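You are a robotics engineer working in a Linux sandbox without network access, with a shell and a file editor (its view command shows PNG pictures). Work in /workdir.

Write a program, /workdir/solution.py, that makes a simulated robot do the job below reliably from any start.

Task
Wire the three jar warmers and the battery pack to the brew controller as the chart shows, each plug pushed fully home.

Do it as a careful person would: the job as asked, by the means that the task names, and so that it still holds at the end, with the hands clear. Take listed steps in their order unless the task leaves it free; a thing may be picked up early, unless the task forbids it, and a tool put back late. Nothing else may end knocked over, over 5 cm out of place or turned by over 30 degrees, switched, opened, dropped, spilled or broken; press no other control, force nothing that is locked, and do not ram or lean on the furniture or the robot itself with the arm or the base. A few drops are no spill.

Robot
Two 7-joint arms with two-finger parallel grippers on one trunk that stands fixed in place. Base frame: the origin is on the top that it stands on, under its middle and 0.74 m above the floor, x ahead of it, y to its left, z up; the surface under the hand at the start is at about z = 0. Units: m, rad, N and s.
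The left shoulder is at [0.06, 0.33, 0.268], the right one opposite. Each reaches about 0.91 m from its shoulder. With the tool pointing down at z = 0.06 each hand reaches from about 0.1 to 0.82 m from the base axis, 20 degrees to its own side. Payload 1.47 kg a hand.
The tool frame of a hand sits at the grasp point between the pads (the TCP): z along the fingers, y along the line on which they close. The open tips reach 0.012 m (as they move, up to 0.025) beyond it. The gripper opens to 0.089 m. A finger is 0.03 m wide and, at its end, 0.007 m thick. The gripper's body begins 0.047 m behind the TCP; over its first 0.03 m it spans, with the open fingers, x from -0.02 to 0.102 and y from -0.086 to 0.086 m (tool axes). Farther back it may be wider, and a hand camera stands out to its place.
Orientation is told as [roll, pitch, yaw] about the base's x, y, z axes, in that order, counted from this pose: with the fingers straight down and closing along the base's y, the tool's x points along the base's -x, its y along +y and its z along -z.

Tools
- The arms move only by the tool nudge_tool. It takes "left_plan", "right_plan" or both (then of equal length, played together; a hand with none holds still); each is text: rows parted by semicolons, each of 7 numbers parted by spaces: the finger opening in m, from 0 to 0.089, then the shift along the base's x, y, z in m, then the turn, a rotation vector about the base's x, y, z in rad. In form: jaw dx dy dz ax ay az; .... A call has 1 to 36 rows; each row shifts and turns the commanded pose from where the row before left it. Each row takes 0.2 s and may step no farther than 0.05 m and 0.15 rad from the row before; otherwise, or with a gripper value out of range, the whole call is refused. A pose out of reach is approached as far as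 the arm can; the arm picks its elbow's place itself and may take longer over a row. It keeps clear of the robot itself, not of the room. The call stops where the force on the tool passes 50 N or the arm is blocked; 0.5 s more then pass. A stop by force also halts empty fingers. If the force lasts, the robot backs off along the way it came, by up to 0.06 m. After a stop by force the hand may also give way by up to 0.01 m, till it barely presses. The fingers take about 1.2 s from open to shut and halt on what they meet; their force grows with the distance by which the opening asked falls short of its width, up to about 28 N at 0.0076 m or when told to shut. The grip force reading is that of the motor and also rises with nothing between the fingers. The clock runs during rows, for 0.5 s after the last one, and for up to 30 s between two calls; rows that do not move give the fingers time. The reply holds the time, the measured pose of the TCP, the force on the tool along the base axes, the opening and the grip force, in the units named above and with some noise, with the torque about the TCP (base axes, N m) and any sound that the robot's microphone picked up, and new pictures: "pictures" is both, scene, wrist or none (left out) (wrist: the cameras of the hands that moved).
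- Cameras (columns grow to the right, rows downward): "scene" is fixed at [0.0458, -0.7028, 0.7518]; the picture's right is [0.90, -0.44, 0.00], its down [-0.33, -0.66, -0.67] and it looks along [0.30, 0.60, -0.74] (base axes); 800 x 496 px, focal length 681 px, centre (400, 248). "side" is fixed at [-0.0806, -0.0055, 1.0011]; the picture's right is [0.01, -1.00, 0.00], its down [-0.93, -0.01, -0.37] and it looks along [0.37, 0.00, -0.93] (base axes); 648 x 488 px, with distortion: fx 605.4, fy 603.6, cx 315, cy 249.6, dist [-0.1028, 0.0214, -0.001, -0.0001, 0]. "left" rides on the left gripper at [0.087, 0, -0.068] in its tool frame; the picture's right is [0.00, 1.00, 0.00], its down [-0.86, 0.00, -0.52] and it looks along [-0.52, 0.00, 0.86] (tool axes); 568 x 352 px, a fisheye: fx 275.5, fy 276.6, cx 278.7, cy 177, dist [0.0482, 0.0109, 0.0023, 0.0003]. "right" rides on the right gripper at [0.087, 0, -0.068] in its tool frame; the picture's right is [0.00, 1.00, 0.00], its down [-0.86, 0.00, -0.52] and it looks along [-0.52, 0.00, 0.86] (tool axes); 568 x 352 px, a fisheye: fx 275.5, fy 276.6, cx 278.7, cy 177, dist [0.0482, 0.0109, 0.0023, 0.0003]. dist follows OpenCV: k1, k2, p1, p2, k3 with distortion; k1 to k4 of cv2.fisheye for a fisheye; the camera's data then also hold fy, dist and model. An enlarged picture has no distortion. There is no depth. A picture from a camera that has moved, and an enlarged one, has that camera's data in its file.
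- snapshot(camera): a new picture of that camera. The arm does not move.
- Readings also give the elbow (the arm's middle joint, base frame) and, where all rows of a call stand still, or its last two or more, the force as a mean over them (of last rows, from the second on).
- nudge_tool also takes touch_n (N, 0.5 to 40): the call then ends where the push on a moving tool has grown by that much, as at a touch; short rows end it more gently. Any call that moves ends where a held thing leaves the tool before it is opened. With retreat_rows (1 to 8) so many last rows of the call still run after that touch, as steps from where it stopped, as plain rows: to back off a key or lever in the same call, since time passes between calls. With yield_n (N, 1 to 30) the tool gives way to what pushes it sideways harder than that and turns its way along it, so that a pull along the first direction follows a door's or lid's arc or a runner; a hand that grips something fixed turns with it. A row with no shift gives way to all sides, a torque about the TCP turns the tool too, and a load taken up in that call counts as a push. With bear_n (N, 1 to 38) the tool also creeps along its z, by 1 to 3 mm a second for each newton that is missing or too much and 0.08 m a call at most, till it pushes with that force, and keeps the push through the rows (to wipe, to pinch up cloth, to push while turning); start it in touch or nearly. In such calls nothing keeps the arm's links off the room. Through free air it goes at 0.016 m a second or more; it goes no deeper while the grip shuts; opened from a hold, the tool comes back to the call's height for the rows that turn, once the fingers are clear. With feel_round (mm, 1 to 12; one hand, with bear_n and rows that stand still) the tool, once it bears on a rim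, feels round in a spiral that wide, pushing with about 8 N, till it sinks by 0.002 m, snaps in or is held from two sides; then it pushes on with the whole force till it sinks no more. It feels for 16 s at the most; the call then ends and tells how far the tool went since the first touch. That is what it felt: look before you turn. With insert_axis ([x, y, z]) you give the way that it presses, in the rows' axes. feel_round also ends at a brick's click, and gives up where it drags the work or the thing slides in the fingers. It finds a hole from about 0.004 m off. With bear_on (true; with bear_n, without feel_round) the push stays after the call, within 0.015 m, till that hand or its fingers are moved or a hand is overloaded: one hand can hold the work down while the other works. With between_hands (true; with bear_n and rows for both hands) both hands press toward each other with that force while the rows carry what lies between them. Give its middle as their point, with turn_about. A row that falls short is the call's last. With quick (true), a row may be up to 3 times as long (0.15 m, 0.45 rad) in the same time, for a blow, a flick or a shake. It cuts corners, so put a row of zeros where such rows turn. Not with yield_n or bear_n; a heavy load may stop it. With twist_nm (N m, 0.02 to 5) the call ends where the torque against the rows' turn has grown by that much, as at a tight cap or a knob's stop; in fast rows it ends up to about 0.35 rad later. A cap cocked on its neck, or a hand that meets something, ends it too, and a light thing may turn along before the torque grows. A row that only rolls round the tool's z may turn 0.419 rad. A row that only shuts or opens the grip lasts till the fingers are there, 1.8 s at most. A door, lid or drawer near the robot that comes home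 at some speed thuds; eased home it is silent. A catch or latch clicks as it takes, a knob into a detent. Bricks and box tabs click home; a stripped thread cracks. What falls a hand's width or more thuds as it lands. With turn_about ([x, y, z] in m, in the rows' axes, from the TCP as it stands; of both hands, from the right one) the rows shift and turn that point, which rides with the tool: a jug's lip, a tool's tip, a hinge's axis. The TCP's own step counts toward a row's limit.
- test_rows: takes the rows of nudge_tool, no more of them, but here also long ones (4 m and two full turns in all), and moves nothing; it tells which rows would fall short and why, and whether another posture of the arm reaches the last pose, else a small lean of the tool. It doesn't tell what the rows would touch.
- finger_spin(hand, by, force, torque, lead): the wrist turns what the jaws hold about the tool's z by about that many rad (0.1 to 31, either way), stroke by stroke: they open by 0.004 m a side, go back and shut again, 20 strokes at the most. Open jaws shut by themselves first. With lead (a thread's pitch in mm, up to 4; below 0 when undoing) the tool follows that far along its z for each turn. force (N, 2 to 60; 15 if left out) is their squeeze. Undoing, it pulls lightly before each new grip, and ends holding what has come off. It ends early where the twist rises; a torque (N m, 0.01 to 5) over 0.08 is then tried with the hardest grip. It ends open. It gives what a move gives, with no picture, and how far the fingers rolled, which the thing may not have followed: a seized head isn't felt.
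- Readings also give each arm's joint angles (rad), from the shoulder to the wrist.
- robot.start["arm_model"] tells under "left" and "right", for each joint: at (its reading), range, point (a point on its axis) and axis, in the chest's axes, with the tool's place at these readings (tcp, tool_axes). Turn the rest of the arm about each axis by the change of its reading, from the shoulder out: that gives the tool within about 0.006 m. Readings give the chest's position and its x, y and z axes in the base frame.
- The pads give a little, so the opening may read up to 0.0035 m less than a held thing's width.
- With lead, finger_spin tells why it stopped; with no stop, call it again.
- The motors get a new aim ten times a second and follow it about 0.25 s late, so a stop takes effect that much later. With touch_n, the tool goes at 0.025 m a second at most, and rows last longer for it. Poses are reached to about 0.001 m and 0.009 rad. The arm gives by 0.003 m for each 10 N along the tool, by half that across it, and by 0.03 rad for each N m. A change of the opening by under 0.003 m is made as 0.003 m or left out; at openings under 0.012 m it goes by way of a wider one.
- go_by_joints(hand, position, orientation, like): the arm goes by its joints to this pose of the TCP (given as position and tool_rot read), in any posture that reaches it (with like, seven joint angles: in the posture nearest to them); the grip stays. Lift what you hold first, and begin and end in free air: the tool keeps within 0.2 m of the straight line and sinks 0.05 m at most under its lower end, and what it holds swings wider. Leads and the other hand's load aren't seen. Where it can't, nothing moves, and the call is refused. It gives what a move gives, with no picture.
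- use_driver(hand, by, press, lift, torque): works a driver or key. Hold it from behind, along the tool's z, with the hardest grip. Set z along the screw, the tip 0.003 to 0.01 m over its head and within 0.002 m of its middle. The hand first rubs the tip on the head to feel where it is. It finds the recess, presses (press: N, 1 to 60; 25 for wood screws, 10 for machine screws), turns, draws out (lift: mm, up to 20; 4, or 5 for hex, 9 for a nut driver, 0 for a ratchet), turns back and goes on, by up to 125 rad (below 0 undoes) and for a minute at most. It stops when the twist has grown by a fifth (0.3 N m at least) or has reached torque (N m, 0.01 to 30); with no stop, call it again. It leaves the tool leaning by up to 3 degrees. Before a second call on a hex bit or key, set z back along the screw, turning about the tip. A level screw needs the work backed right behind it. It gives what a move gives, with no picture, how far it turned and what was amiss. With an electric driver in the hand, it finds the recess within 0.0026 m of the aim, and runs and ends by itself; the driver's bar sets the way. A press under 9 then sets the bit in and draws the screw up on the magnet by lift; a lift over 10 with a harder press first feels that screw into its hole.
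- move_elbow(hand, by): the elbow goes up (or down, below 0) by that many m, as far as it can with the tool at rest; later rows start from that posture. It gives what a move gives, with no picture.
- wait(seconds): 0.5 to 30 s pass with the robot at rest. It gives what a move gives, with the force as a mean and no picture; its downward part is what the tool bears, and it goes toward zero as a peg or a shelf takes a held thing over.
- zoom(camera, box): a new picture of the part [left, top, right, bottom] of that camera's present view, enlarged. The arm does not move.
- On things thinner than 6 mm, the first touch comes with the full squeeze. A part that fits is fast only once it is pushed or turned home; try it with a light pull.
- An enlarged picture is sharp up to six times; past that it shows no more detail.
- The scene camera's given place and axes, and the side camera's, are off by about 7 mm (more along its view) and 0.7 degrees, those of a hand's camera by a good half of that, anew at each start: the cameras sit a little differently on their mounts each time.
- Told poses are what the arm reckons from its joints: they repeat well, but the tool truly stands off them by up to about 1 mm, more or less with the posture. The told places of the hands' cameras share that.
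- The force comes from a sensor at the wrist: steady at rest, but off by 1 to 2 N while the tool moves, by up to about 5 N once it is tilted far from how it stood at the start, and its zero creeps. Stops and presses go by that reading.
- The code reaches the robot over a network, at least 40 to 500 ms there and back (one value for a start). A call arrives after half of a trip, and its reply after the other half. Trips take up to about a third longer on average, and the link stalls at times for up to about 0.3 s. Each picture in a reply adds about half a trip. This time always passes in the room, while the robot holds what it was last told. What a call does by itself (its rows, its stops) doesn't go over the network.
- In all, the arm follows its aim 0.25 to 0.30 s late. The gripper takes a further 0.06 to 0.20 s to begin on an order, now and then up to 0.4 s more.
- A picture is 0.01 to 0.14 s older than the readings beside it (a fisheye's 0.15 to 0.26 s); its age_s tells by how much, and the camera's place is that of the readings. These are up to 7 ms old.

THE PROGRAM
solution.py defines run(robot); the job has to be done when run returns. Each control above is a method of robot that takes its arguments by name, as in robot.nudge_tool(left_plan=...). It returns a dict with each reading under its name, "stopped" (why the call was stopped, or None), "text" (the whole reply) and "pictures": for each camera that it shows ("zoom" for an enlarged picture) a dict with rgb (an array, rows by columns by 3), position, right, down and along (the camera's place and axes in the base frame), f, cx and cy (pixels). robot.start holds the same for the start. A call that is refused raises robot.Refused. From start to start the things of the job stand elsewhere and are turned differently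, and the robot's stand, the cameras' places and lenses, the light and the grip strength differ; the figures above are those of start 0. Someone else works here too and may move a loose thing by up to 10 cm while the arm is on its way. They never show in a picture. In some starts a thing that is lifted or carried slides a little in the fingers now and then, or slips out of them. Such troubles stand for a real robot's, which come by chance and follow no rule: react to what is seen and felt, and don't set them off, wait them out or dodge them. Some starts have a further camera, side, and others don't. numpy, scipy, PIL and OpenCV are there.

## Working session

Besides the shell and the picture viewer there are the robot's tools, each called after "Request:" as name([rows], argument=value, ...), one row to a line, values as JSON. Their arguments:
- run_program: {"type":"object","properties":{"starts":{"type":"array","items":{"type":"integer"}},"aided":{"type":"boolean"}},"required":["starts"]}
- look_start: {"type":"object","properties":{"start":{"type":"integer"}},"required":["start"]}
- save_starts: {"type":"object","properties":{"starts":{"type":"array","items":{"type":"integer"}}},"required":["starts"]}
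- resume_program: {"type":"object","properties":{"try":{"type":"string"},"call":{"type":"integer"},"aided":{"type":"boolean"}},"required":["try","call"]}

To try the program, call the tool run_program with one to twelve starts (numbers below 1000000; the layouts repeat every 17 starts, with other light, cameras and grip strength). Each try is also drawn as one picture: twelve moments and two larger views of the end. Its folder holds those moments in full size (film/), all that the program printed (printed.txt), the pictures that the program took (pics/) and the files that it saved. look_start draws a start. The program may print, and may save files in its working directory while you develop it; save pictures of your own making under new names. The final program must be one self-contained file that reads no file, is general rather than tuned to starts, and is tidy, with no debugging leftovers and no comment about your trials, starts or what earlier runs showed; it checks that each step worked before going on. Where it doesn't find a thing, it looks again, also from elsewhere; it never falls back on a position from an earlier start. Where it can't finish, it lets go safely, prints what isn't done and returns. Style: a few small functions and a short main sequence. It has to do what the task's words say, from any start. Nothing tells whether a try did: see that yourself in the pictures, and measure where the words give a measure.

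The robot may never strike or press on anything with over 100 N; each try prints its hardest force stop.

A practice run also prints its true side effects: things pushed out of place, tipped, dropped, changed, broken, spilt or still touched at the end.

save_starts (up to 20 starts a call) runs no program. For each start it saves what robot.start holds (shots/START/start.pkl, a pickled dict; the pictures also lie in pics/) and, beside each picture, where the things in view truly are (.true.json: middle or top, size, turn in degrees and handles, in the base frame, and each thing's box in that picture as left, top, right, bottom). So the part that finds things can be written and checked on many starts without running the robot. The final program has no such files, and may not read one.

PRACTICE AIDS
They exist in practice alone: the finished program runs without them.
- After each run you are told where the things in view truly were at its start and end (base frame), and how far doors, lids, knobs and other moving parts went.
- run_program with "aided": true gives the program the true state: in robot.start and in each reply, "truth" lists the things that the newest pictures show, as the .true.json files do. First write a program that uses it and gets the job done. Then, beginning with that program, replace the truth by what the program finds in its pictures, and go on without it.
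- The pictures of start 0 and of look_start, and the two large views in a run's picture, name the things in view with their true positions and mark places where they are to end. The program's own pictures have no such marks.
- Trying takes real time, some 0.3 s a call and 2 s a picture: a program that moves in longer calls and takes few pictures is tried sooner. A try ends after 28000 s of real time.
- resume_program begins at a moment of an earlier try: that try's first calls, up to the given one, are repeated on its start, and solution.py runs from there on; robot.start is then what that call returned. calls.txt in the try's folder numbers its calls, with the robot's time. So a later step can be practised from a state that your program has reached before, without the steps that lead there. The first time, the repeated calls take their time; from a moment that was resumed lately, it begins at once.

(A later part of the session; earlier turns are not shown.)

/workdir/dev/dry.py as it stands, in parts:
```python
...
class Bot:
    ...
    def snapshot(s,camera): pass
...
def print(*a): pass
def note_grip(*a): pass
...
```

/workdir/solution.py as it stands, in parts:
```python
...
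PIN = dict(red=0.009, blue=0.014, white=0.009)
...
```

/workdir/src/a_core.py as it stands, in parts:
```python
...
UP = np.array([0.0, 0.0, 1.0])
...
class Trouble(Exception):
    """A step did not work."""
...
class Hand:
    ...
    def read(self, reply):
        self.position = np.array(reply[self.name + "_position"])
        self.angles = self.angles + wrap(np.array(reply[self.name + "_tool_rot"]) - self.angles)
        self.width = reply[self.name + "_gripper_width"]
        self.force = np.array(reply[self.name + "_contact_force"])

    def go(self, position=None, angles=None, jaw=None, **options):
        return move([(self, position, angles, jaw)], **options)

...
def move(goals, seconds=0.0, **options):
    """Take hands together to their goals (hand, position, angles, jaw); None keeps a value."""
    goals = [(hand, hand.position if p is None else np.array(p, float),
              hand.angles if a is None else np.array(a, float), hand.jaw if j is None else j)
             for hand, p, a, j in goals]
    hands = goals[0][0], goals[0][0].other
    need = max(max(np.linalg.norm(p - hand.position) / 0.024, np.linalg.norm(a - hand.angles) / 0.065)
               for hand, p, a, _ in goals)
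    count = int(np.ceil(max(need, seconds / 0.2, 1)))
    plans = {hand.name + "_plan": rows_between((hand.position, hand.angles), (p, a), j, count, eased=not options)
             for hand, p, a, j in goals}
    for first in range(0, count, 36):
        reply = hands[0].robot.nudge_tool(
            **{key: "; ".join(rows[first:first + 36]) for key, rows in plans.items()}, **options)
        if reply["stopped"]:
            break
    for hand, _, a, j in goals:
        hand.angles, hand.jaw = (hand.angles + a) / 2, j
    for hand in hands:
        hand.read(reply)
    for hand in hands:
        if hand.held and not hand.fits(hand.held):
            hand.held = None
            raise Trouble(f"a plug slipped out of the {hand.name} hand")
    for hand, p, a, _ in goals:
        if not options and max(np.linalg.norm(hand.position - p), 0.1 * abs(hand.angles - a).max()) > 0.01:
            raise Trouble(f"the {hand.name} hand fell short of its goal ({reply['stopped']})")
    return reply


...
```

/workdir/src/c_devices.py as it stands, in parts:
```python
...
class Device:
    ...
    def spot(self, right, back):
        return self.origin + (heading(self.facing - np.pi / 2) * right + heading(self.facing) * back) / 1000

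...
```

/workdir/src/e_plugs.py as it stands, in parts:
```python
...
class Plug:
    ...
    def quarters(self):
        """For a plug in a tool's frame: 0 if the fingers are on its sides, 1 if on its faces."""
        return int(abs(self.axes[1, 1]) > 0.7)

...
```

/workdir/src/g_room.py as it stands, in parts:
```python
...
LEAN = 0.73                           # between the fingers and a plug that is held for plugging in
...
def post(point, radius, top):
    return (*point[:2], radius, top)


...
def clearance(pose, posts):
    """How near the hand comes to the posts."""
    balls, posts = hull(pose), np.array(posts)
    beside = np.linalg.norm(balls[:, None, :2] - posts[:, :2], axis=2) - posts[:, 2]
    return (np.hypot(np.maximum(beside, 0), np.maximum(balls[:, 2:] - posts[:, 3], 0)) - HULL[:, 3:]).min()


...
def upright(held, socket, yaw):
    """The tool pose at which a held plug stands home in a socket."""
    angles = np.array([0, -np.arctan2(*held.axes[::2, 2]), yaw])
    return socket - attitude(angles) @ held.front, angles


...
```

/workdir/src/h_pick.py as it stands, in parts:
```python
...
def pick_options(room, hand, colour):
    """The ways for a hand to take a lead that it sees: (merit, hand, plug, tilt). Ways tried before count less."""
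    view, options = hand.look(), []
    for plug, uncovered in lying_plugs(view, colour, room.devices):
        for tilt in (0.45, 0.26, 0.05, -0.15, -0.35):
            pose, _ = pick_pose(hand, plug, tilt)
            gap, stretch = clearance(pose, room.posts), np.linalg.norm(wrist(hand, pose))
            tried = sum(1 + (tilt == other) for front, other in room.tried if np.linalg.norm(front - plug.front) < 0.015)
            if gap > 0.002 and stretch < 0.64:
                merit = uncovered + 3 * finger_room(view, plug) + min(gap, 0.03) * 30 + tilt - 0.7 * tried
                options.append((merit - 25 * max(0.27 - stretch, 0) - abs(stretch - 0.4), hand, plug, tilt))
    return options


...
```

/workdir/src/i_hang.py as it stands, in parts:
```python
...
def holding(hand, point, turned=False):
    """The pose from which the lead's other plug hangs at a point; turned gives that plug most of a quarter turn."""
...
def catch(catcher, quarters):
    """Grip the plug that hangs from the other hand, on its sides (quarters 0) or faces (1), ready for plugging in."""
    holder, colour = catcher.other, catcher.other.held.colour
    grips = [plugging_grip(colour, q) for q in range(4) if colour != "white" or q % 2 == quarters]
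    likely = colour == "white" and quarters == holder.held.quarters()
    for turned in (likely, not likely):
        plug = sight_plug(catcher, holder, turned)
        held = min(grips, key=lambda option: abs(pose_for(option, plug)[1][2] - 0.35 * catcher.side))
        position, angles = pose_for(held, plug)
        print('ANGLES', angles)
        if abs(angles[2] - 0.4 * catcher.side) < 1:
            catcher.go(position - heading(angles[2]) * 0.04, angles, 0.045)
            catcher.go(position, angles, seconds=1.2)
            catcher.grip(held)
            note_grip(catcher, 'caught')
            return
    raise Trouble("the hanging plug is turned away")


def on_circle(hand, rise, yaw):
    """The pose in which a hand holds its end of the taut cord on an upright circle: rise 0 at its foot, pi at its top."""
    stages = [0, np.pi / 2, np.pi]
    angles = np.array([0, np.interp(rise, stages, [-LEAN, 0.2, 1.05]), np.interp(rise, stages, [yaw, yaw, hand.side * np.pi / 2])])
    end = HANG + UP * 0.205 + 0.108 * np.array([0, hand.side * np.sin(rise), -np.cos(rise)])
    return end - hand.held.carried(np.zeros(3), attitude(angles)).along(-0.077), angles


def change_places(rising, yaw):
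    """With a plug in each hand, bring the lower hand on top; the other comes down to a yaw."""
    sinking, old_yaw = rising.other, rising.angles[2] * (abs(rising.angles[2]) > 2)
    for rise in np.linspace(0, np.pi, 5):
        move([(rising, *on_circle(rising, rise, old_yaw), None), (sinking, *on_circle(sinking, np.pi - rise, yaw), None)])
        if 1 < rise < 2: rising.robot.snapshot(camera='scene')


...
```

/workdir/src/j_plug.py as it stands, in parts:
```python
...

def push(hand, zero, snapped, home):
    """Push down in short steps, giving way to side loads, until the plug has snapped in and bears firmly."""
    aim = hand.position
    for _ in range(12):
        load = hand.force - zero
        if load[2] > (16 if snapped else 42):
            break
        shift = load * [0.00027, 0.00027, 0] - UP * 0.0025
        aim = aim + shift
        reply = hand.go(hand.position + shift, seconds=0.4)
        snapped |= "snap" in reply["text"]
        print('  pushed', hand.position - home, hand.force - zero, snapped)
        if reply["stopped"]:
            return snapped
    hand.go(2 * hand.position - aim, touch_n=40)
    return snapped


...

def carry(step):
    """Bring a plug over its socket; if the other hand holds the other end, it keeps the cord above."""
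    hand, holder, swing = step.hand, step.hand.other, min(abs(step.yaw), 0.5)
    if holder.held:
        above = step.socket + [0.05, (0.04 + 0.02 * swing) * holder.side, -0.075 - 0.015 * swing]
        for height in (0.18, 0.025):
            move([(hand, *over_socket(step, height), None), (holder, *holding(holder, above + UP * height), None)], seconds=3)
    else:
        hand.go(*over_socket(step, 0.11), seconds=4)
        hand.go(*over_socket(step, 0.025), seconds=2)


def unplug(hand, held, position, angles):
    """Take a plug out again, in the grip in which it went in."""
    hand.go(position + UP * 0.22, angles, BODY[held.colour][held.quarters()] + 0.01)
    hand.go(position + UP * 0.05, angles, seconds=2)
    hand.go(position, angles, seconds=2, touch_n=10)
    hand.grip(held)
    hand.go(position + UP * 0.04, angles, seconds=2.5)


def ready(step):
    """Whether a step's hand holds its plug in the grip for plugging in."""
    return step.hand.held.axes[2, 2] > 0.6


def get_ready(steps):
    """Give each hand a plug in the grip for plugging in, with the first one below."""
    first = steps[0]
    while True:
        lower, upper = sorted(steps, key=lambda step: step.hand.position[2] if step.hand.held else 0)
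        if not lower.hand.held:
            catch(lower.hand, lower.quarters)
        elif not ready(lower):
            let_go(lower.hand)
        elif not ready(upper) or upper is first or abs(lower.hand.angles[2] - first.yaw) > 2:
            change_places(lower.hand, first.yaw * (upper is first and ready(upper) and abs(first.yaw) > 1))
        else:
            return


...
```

View /workdir/dev/v/m.jpg

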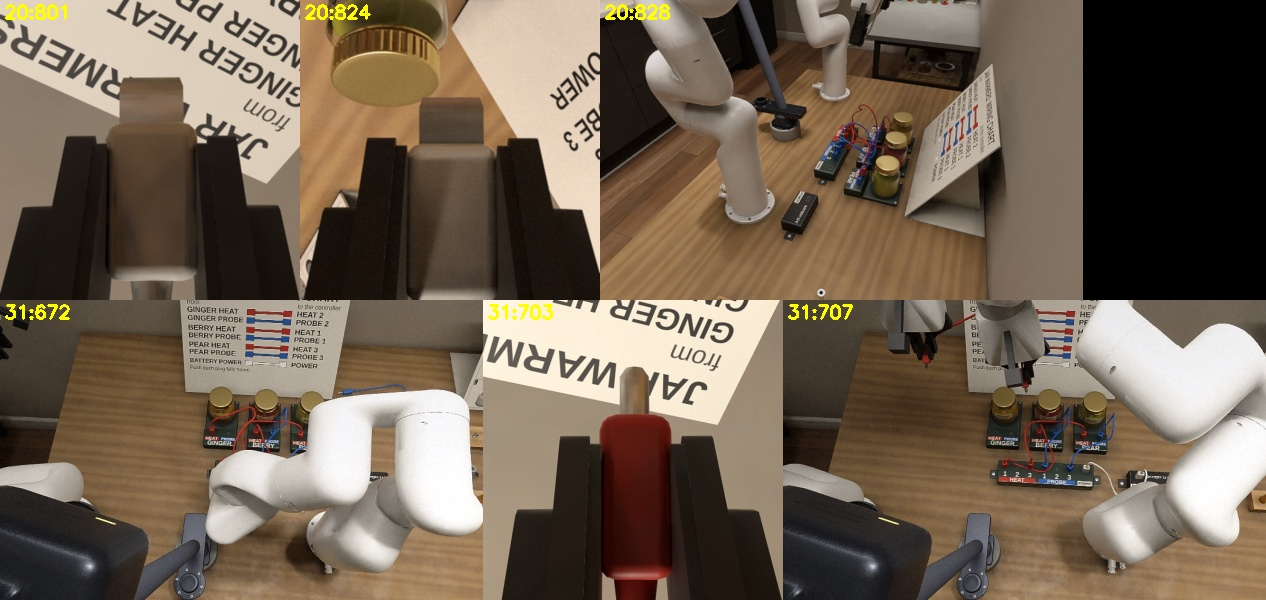

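```bash
cd /workdir && python - <<'E'
p='src/j_plug.py'; s=open(p).read()
old=s[s.index("def push("):s.index("def unplug(")]
new='''def push(hand, zero, snapped, limit):
    """Push down in short steps, giving way to side loads. True if the plug snapped in and did not spring back."""
    aim = hand.position
    for _ in range(16):
        load = hand.force - zero
        missing = (22 if snapped else limit) - load[2]
        if missing < 0:
            break
        shift = load * [0.00027, 0.00027, 0] - UP * min(0.0008 + missing * 0.0002, 0.0025)
        reply = hand.go(hand.position + shift, seconds=0.4)
        aim = hand.position if reply["stopped"] else aim + shift
        snapped |= "snap" in reply["text"]
        print('  pushed', hand.position - HOME[0], hand.force - zero, snapped)
    deepest = hand.position[2]
    hand.go(2 * hand.position - aim, touch_n=40)
    print('  eased', hand.position - HOME[0], hand.force - zero, (hand.position[2] - deepest) * 1000)
    return snapped and hand.position[2] - deepest < 0.00055


HOME = [0]


def ways_in(room, step):
    """Places on the device in front of a socket from which a plug can slide up to it, under the cords that hang there."""
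    position, angles = over_socket(step, PIN[step.hand.held.colour])
    posts = [post for post in room.posts if np.linalg.norm(post[:2] - step.socket[:2]) > 0.001]
    shifts = [room.devices[0].spot(right, -front) - room.devices[0].origin
              for right, front in ((0, 27), (13, 20), (-13, 20), (0, 13), (-13, 27), (13, 27))]
    gaps = [min(clearance((position + shift * share, angles), posts) for share in (0.25, 0.5, 0.75, 1)) for shift in shifts]
    return [shift for shift, gap in zip(shifts, gaps) if gap >= min(max(gaps), 0.001)]


def touch_down(hand, position, angles):
    """Lower a held plug slowly until its tip meets something."""
    return hand.go(position, angles, seconds=(hand.position[2] - position[2]) / 0.006, touch_n=7)


def press_home(room, step):
    """Bring a held plug to its socket, feel it in and push it home; after a miss it comes in another way."""
    hand, pin, ways = step.hand, PIN[step.hand.held.colour], ways_in(room, step)
    position, angles = over_socket(step, 0)
    HOME[0] = position.copy()
    for attempt in range(7):
        carry(step, ways[attempt % len(ways)])
        note_grip(hand, 'hover', step.socket + ways[attempt % len(ways)])
        zero = hand.force
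        touch_down(hand, position + ways[attempt % len(ways)] + UP * (pin - 0.009), angles)
        rim = hand.position[2]
        print('  level', hand.position - HOME[0], hand.force - zero)
        hand.go(hand.position + UP * 0.003)
        hand.go(np.append(position[:2], rim + 0.003), angles, seconds=1.6)
        reply = touch_down(hand, np.append(position[:2], rim - pin - 0.002), angles)
        print('  touched', hand.position - HOME[0], hand.force - zero)
        if hand.position[2] > rim - 0.0025:
            reply = hand.go(seconds=1, bear_n=15, feel_round=min(5 + 3 * attempt, 12), insert_axis=[0, 0, -1])
            print('  felt', hand.position - HOME[0], hand.force - zero, bool(reply["stopped"]))
        if hand.position[2] < rim - 0.0015:
            fast = push(hand, zero, "snap" in reply["text"], 29 if attempt < 3 else 35)
            note_grip(hand, 'pressed' if fast and hand.position[2] < rim - pin + 0.001 else 'jammed', step.socket)
            if fast and hand.position[2] < rim - pin + 0.001:
                return hand.held, hand.position, hand.angles
            position[:2] = hand.position[:2]
        hand.go(hand.position + UP * 0.035, seconds=2)
    hand.held = None
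    raise Trouble("a plug would not go home")


def over_socket(step, height):
    position, angles = upright(step.hand.held, step.socket, step.yaw)
    return position + UP * height, angles


def carry(step, shift):
    """Bring a plug down beside its socket; if the other hand holds the other end, it keeps the cord above."""
    hand, holder, swing = step.hand, step.hand.other, min(abs(step.yaw), 0.5)
    position, angles = over_socket(step, PIN[hand.held.colour] + 0.012)
    if holder.held:
        above = step.socket + [0.05, (0.04 + 0.02 * swing) * holder.side, -0.05 - 0.015 * swing]
        for height in (0.155, 0):
            move([(hand, position + shift + UP * height, angles, None), (holder, *holding(holder, above + UP * height), None)],
                 seconds=3)
    else:
        hand.go(position + shift + UP * 0.085, angles, seconds=4)
        hand.go(position + shift, angles, seconds=2)


'''
s=s.replace(old,new)
s=s.replace("""    hand.go(position + UP * 0.04, angles, seconds=2.5)
""","""    hand.go(position + UP * 0.06, angles, seconds=3)
    hand.go([0.3, position[1], 0.45], angles * UP, seconds=4.2)
""")
s=s.replace("""            carry(step)
            seated.append(press_home(step))
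""","""            seated.append(press_home(room, step))
""")
s=s.replace("return step.hand.held.axes[2, 2] > 0.6","return step.hand.held.axes[2, 2] > np.cos(LEAN) - 0.01")
open(p,'w').write(s)

p='src/h_pick.py'; s=open(p).read()
s=s.replace("for tilt in (0.45, 0.26, 0.05, -0.15, -0.35):","for tilt in (0.75, 0.6, 0.45, 0.26, 0.05, -0.15, -0.35):")
s=s.replace("min(gap, 0.03) * 30 + tilt - 0.7 * tried","min(gap, 0.03) * 30 + min(tilt, 2.25 - 4 * tilt) - 0.7 * tried")
open(p,'w').write(s)

p='src/i_hang.py'; s=open(p).read()
s=s.replace('''likely = colour == "white" and quarters == holder.held.quarters()''','''likely = colour == "white" and not quarters and not ready(holder)''')
s=s.replace("""        move([(rising, *on_circle(rising, rise, old_yaw), None), (sinking, *on_circle(sinking, np.pi - rise, yaw), None)])
        if 1 < rise < 2: rising.robot.snapshot(camera='scene')
""","""        goals = [(rising, *on_circle(rising, rise, old_yaw), None), (sinking, *on_circle(sinking, np.pi - rise, yaw), None)]
        if move(goals, touch_n=12)["stopped"]:
            raise Trouble("the cord has caught on a hand")
""")
open(p,'w').write(s)
p='src/j_plug.py'; s=open(p).read()
s=s.replace('''def ready(step):
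    """Whether a step's hand holds its plug in the grip for plugging in."""
    return step.hand.held''','''def ready(hand):
    """Whether a hand holds its plug in the grip for plugging in."""
    return hand.held''').replace("ready(lower)","ready(lower.hand)").replace("ready(upper)","ready(upper.hand)")
open(p,'w').write(s)
p='src/a_core.py'; s=open(p).read()
s=s.replace("""np.linalg.norm(a - hand.angles) / 0.065)
""","""abs(a - hand.angles).sum() / 0.07)
""")
open(p,'w').write(s)
E
cat dev/dry.py | head -90
```

```text
from two import *
import two as T2
from fake import layout,LAY
import builtins
VERB=len(sys.argv)>1 and 'v' in sys.argv[1]
def dub(a,da,b,db):
    # cord length needed between two plug rears with exit directions
    best=9
    for k in (0.02,0.035,0.05):
        t=np.linspace(0,1,30)[:,None]; P=[a,a+da*k*1.5,b+db*k*1.5,b]
        c=(1-t)**3*P[0]+3*t*(1-t)**2*P[1]+3*t*t*(1-t)*P[2]+t**3*P[3]
        if k==0.035: best=np.linalg.norm(np.diff(c,axis=0),axis=1).sum()
    return best
class Bot:
    def __init__(s):
        s.q={};s.p={};s.R={};s.w={1:.089,-1:.089};s.hands=[];s.posts=None;s.anchor=None;s.t=0;s.worst={}
        for d in(1,-1): s.place(d,np.array([.33,.3*d,.36]),attitude(UP*d*np.pi/2),np.array([0.1,-0.7,0,2.3,0,1.55,-1.45]))
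        pc=pic('/workdir/shots/0/pics/000_left'); s.start=s.rep()|dict(pictures=dict(left=pc,right=pc))
    def place(s,d,p,R,q):
        s.p[d],s.R[d]=p,R; s.q[d],ok=KIN[d].ik(p,R,q); return ok
    def rep(s):
        r=dict(stopped=None,text='snap')
        for d,n in((1,'left'),(-1,'right')):
            r|={n+'_position':s.p[d],n+'_tool_rot':Rotation.from_matrix(s.R[d]@TOOL_DOWN).as_euler('xyz'),n+'_gripper_width':s.w[d],n+'_contact_force':[0,0,0]}
        return r
    def go_by_joints(s,hand,position,orientation,like):
        s.place(1 if hand=='left' else -1,np.array(position),attitude(orientation),np.array(like,float)); return s.rep()
    def wait(s,seconds): s.t+=seconds; return s.rep()
    def snapshot(s,camera): pass
    def test_rows(s,**k): return dict(text='')
    def nudge_tool(s,**k):
        import inspect
        fr=[f for f in inspect.stack() if f.function not in('nudge_tool','move','go','grip')][0]; name=f'{fr.function}:{fr.lineno}'
        rows={d:np.array([[float(x) for x in r.split()] for r in k[n+'_plan'].split(';')]) for d,n in((1,'left'),(-1,'right')) if n+'_plan' in k}
        N=len(next(iter(rows.values()))); s.t+=N*.2+.8; gap=(9,);bad=set();cord=0;room=9;sing=9
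        for i in range(N):
            for d,r in rows.items():
                s.w[d]=max(r[i,0],0.013)
                if np.linalg.norm(r[i,1:4])>.05 or np.linalg.norm(r[i,4:])>.15: bad.add('row')
                if not s.place(d,s.p[d]+r[i,1:4],turn(r[i,4:])@s.R[d],s.q[d]): bad.add(d)
                pp,_,P,A=KIN[d].fk(s.q[d]); sing=min(sing,np.linalg.svd(np.r_[np.cross(A,pp-P).T,0.3*A.T],compute_uv=False)[-1])
                if d in bad: bad|={'j%d'%(j+1) for j in range(7) if min(abs(s.q[d][j]-KIN[d].lim[j]))<0.01}
            if i%2 and i<N-1: continue
            a,b=spheres(1,s.q[1],s.w[1]),spheres(-1,s.q[-1],s.w[-1])
            D=np.linalg.norm(a[:,None,:3]-b[None,:,:3],axis=2)-a[:,None,3]-b[None,:,3]; x,y=np.unravel_index(D.argmin(),D.shape)
            gap=min(gap,(round(float(D.min()),3),NM[int(a[x,4])],NM[int(b[y,4])]))
            ends=[h.held.carried(s.p[h.side],s.R[h.side]) for h in s.hands if h.held]+([s.anchor] if s.anchor else [])
            if len(ends)==2: cord=max(cord,dub(ends[0].along(-.037),-ends[0].axes[:,2],ends[1].along(-.037),-ends[1].axes[:,2]))
            for d in rows: room=min(room,clearance((s.p[d],Rotation.from_matrix(s.R[d]@TOOL_DOWN).as_euler('xyz')),s.posts))
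        flag=gap[0]<0.03 or bad or cord>0.295 or room<0.006 or sing<0.04
        if (flag or VERB) and not getattr(s,'mute',0): builtins.print('    ',name,'gap',gap,'cord %.3f room %.3f sv %.3f'%(cord,room,sing),bad or '')
        return s.rep()
def print(*a): pass
def note_grip(*a): pass
def note_catch(*a): pass
import off
G=off.__dict__
Hand.look=lambda *a,**k:None
def _grip(h,held): h.go(jaw=0); h.held=held
Hand.grip=_grip
G.update(print=print,note_grip=note_grip,note_catch=note_catch,changed=lambda *a:None)
def hp(views,shapes,colour,near):
    holder=[h for h in bot.hands if h.held][0]; yaw=holder.angles[2]+np.pi/2*holder.held.quarters()
    return Plug(colour,HANG+[0.01,0,0.005],turn(UP*yaw)@TOOL_DOWN@turn(UP*np.pi/2)),1
G['hanging_plug']=hp
def fpick(room,colour):
    h=room.hands[1 if colour=='white' else PK]; plug=Plug(colour,np.array([.36,.22*h.side+room.middle,.007]),np.column_stack([[h.side,0,0],UP,[0,-h.side,0]]))
    (p,a),held=pick_pose(h,plug,TILTS[NW%3]); h.go(p*[1,1,0]+UP*0.5,a,0); h.held=held; return h
TILTS=(0.45,0.05,-0.35)
G['pick']=fpick
Hand.fits=lambda *a:True
def ph(step):
    hand=step.hand
    hand.go(*upright(hand.held,step.socket,step.yaw)); pl=hand.held.carried(hand.position,attitude(hand.angles))
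    bot.anchor=None if bot.anchor else pl
    return hand.held,hand.position,hand.angles
G['press_home']=ph
G['print']=lambda *a: builtins.print(' ',*a[1:],round(bot.t)) if a[0] in('WIRE','TROUBLE') else None
Bot.n=0; Bot.Refused=ValueError
for X0,Y0 in [LAY[int(c)] for c in sys.argv[1] if c.isdigit()]:
    bot=Bot(); hands=[Hand(bot,'left'),Hand(bot,'right')]; bot.hands=hands; hands[0].other,hands[1].other=hands[::-1]
    ds,wires=layout(X0,Y0); room=Room(hands,ds); bot.posts=list(room.posts); rank=planner(hands,wires,list(room.posts)); done=frozenset()
    builtins.print('LAYOUT',X0,Y0); PK=0; NW=0
    while rank(done):
        for h in hands: h.rest()
        if 'w' in sys.argv[1]: bot.mute=rank(done)[0][1].colour!='white'
        done|={lay_wire(room,rank(done))}; PK=1-PK; NW+=1
        if 'o' in sys.argv[1] and NW==3: break
```

```bash
cd /workdir; ls; ls src dev; wc -l src/*; cat src/j_plug.py; cat src/z_main.py
```

```text
__pycache__
dev
old
pics
runs
shots
solution.py
src
start0
dev:
dbg.py
dry.py
e1.py
e10.py
e11.py
e12.py
e13.py
e14.py
e2.py
e3.py
e4.py
e5.py
e6.py
e7.py
e8.py
e9.py
fake.py
k1.py
kin.py
lg.py
lib0.py
mk.sh
mont.py
mounts7.pkl
off.py
picof.py
pics.py
pl.py
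pl2.py
state.py
sum.py
t1.py
t10.py
t11.py
t12.py
t13.py
t14.py
t15.py
t2.py
t3.py
t4.py
t5.py
t6.py
t7.py
t8.py
t9.py
tools.py
top.py
two.py
v
wh.py
wh2.py

src:
a_core.py
b_calib.py
c_devices.py
d_chart.py
e_plugs.py
f_survey.py
g_room.py
h_pick.py
i_hang.py
j_plug.py
z_main.py
  222 src/a_core.py
  111 src/b_calib.py
  112 src/c_devices.py
   64 src/d_chart.py
  122 src/e_plugs.py
   35 src/f_survey.py
  134 src/g_room.py
   88 src/h_pick.py
  113 src/i_hang.py
  197 src/j_plug.py
   59 src/z_main.py
 1257 total


# ---------------------------------------------------------------- plugging in

def push(hand, zero, snapped, limit):
    """Push down in short steps, giving way to side loads. True if the plug snapped in and did not spring back."""
    aim = hand.position
    for _ in range(16):
        load = hand.force - zero
        missing = (22 if snapped else limit) - load[2]
        if missing < 0:
            break
        shift = load * [0.00027, 0.00027, 0] - UP * min(0.0008 + missing * 0.0002, 0.0025)
        reply = hand.go(hand.position + shift, seconds=0.4)
        aim = hand.position if reply["stopped"] else aim + shift
        snapped |= "snap" in reply["text"]
        print('  pushed', hand.position - HOME[0], hand.force - zero, snapped)
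    deepest = hand.position[2]
    hand.go(2 * hand.position - aim, touch_n=40)
    print('  eased', hand.position - HOME[0], hand.force - zero, (hand.position[2] - deepest) * 1000)
    return snapped and hand.position[2] - deepest < 0.00055


HOME = [0]


def ways_in(room, step):
    """Places on the device in front of a socket from which a plug can slide up to it, under the cords that hang there."""
    position, angles = over_socket(step, PIN[step.hand.held.colour])
    posts = [post for post in room.posts if np.linalg.norm(post[:2] - step.socket[:2]) > 0.001]
    shifts = [room.devices[0].spot(right, -front) - room.devices[0].origin
              for right, front in ((0, 27), (13, 20), (-13, 20), (0, 13), (-13, 27), (13, 27))]
    gaps = [min(clearance((position + shift * share, angles), posts) for share in (0.25, 0.5, 0.75, 1)) for shift in shifts]
    return [shift for shift, gap in zip(shifts, gaps) if gap >= min(max(gaps), 0.001)]


def touch_down(hand, position, angles):
    """Lower a held plug slowly until its tip meets something."""
    return hand.go(position, angles, seconds=(hand.position[2] - position[2]) / 0.006, touch_n=7)


def press_home(room, step):
    """Bring a held plug to its socket, feel it in and push it home; after a miss it comes in another way."""
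    hand, pin, ways = step.hand, PIN[step.hand.held.colour], ways_in(room, step)
    position, angles = over_socket(step, 0)
    HOME[0] = position.copy()
    for attempt in range(7):
        carry(step, ways[attempt % len(ways)])
        note_grip(hand, 'hover', step.socket + ways[attempt % len(ways)])
        zero = hand.force
        touch_down(hand, position + ways[attempt % len(ways)] + UP * (pin - 0.009), angles)
        rim = hand.position[2]
        print('  level', hand.position - HOME[0], hand.force - zero)
        hand.go(hand.position + UP * 0.003)
        hand.go(np.append(position[:2], rim + 0.003), angles, seconds=1.6)
        reply = touch_down(hand, np.append(position[:2], rim - pin - 0.002), angles)
        print('  touched', hand.position - HOME[0], hand.force - zero)
        if hand.position[2] > rim - 0.0025:
            reply = hand.go(seconds=1, bear_n=15, feel_round=min(5 + 3 * attempt, 12), insert_axis=[0, 0, -1])
            print('  felt', hand.position - HOME[0], hand.force - zero, bool(reply["stopped"]))
        if hand.position[2] < rim - 0.0015:
            fast = push(hand, zero, "snap" in reply["text"], 29 if attempt < 3 else 35)
            note_grip(hand, 'pressed' if fast and hand.position[2] < rim - pin + 0.001 else 'jammed', step.socket)
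            if fast and hand.position[2] < rim - pin + 0.001:
                return hand.held, hand.position, hand.angles
            position[:2] = hand.position[:2]
        hand.go(hand.position + UP * 0.035, seconds=2)
    hand.held = None
    raise Trouble("a plug would not go home")


def over_socket(step, height):
    position, angles = upright(step.hand.held, step.socket, step.yaw)
    return position + UP * height, angles


def carry(step, shift):
    """Bring a plug down beside its socket; if the other hand holds the other end, it keeps the cord above."""
    hand, holder, swing = step.hand, step.hand.other, min(abs(step.yaw), 0.5)
    position, angles = over_socket(step, PIN[hand.held.colour] + 0.012)
    if holder.held:
        above = step.socket + [0.05, (0.04 + 0.02 * swing) * holder.side, -0.05 - 0.015 * swing]
        for height in (0.155, 0):
            move([(hand, position + shift + UP * height, angles, None), (holder, *holding(holder, above + UP * height), None)],
                 seconds=3)
    else:
        hand.go(position + shift + UP * 0.085, angles, seconds=4)
        hand.go(position + shift, angles, seconds=2)


def unplug(hand, held, position, angles):
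    """Take a plug out again, in the grip in which it went in."""
    hand.go(position + UP * 0.22, angles, BODY[held.colour][held.quarters()] + 0.01)
    hand.go(position + UP * 0.05, angles, seconds=2)
    hand.go(position, angles, seconds=2, touch_n=10)
    hand.grip(held)
    hand.go(position + UP * 0.06, angles, seconds=3)
    hand.go([0.3, position[1], 0.45], angles * UP, seconds=4.2)


def ready(hand):
    """Whether a hand holds its plug in the grip for plugging in."""
    return hand.held.axes[2, 2] > np.cos(LEAN) - 0.01


def get_ready(steps):
    """Give each hand a plug in the grip for plugging in, with the first one below."""
    first = steps[0]
    while True:
        lower, upper = sorted(steps, key=lambda step: step.hand.position[2] if step.hand.held else 0)
        if not lower.hand.held:
            catch(lower.hand, lower.quarters)
        elif not ready(lower.hand):
            let_go(lower.hand)
        elif not ready(upper.hand) or upper is first or abs(lower.hand.angles[2] - first.yaw) > 2:
            change_places(lower.hand, first.yaw * (upper is first and ready(upper.hand) and abs(first.yaw) > 1))
        else:
            return


def get_clear(room):
    """Take the empty hands to their waiting places, and a held plug up from the devices."""
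    for hand in sorted(room.hands, key=lambda hand: bool(hand.held)):
        try:
            if not hand.held:
                let_go(hand)
                withdraw(room, hand)
                hand.rest()
            elif hand.position[2] < 0.15:
                hand.go(hand.position + UP * 0.05, seconds=2)
        except (Trouble, hand.robot.Refused) as trouble:
            print(trouble)


def connect(room, steps):
    """Plug in both ends of the lead that a hand holds, going back a stage after each setback."""
    seated, setbacks = [], 0
    while len(seated) < 2:
        try:
            if seated and not steps[1].hand.held:
                unplug(steps[0].hand, *seated[0])
                seated.clear()
            if not seated:
                get_ready(steps)
            step = steps[len(seated)]
            seated.append(press_home(room, step))
            let_go(step.hand)
            withdraw(room, step.hand)
        except Trouble as trouble:
            print('TROUBLE', trouble, room.hands[0].robot.n); room.hands[0].robot.snapshot(camera='scene')
            setbacks += 1
            if len(seated) == 1 and setbacks > 8:
                steps[1].hand.held = None
                raise Stuck("a lead is in at one end only")
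            if not seated and (setbacks > 3 or not any(hand.held for hand in room.hands)):
                raise Trouble("the lead has to be taken up anew")
            get_clear(room)


def empty_hands(room):
    """Lay down what the hands hold and take them to their waiting places."""
    lower, upper = sorted(room.hands, key=lambda hand: hand.position[2])
    if upper.held:
        lower.held = None
    get_clear(room)
    for hand in room.hands:
        if hand.held:
            try:
                lay_down(room, hand)
            except Trouble as trouble:
                print(trouble)
                hand.held = None
                get_clear(room)


def lay_wire(room, options):
    """Take up a lead and lay the wire of its colour that suits the hand that took it."""
    colour = min(options, key=lambda option: option[0] + 3 * room.misses[option[1].colour])[1].colour
    room.misses[colour] += 1
    picker = pick(room, colour)
    room.misses[colour] = 0
    _, wire, steps = min((option for option in options if option[1].colour == colour),
                         key=lambda option: option[0] + 2 * (option[2][0].hand is not picker))
    print('WIRE',wire.name,[(s.hand.name,round(np.degrees(s.yaw)),s.quarters) for s in steps],'picker',picker.name,'call',picker.robot.n)
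    connect(room, steps)
    room.posts += [plug_post(socket) for socket in wire.sockets]
    return wire


class Room:
    """The hands, the devices, the posts that the hands keep clear of, and what has been tried in picking leads up."""

    def __init__(self, hands, devices):
        self.hands, self.devices = hands, devices
        self.posts = fixed_posts(devices[2:])
        self.middle = devices[0].origin[1] - 0.02
        self.tried, self.misses = [], dict.fromkeys(BODY, 0)


# ---------------------------------------------------------------- the job

def list_wires(hands, views, devices):
    """The seven wires, each with its two sockets."""
    controller, battery, *warmers = devices
    row = controller.sockets["red", 1] - controller.sockets["white", 0]
    facing = np.arctan2(-row[0], row[1])
    wires = [Wire(f"{colour} lead {n}", colour, (warmer.sockets[colour, 0], controller.sockets[colour, n]), facing)
             for colour, warmer, n in study_chart(hands, views, controller, warmers)]
    return wires + [Wire("power lead", "white", (controller.sockets["white", 0], battery.sockets["white", 0]), facing)]


def look_round(hands):
    """Find the devices and read the chart, from other places if need be."""
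    for middle in (-0.07, -0.03, -0.11):
        try:
            move([(hand, np.append(hand.position[:2], 0.37), None, None) for hand in hands])
            for hand in hands:
                hand.rest()
            views = survey(hands, middle)
            devices = find_devices(views)
            return Room(hands, devices), list_wires(hands, views, devices)
        except Trouble as trouble:
            print(trouble)
    raise Stuck("the devices or the chart could not be made out")


def wire_up(room, wires):
    """Lay the wires in the order that leaves the hands most room; returns those that are done."""
    ranking, done = planner(room.hands, wires, list(room.posts)), frozenset()
    for _ in range(len(wires) + 12):
        try:
            for hand in room.hands:
                hand.rest()
            if len(done) == len(wires):
                break
            done |= {lay_wire(room, ranking(done))}
        except (Trouble, Stuck, room.hands[0].robot.Refused) as trouble:
            print('TROUBLE2', trouble, room.hands[0].robot.n); room.hands[0].robot.snapshot(camera='scene')
            empty_hands(room)
            if isinstance(trouble, Stuck):
                break
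    return done


def run(robot):
    left, right = Hand(robot, "left"), Hand(robot, "right")
    left.other, right.other = right, left
    try:
        room, wires = look_round([left, right])
    except (Stuck, robot.Refused) as trouble:
        print(f"Nothing is wired: {trouble}")
        return
    keep('survey',dict(mounts=[h.mount for h in room.hands],gains=[h.gain for h in room.hands],devices=[(d.origin,d.facing,d.sockets) for d in room.devices]))
    done = wire_up(room, wires)
    missing = [wire.name for wire in wires if wire not in done]
    print("Not done: " + ", ".join(missing) if missing else "All seven leads are plugged in.")
```

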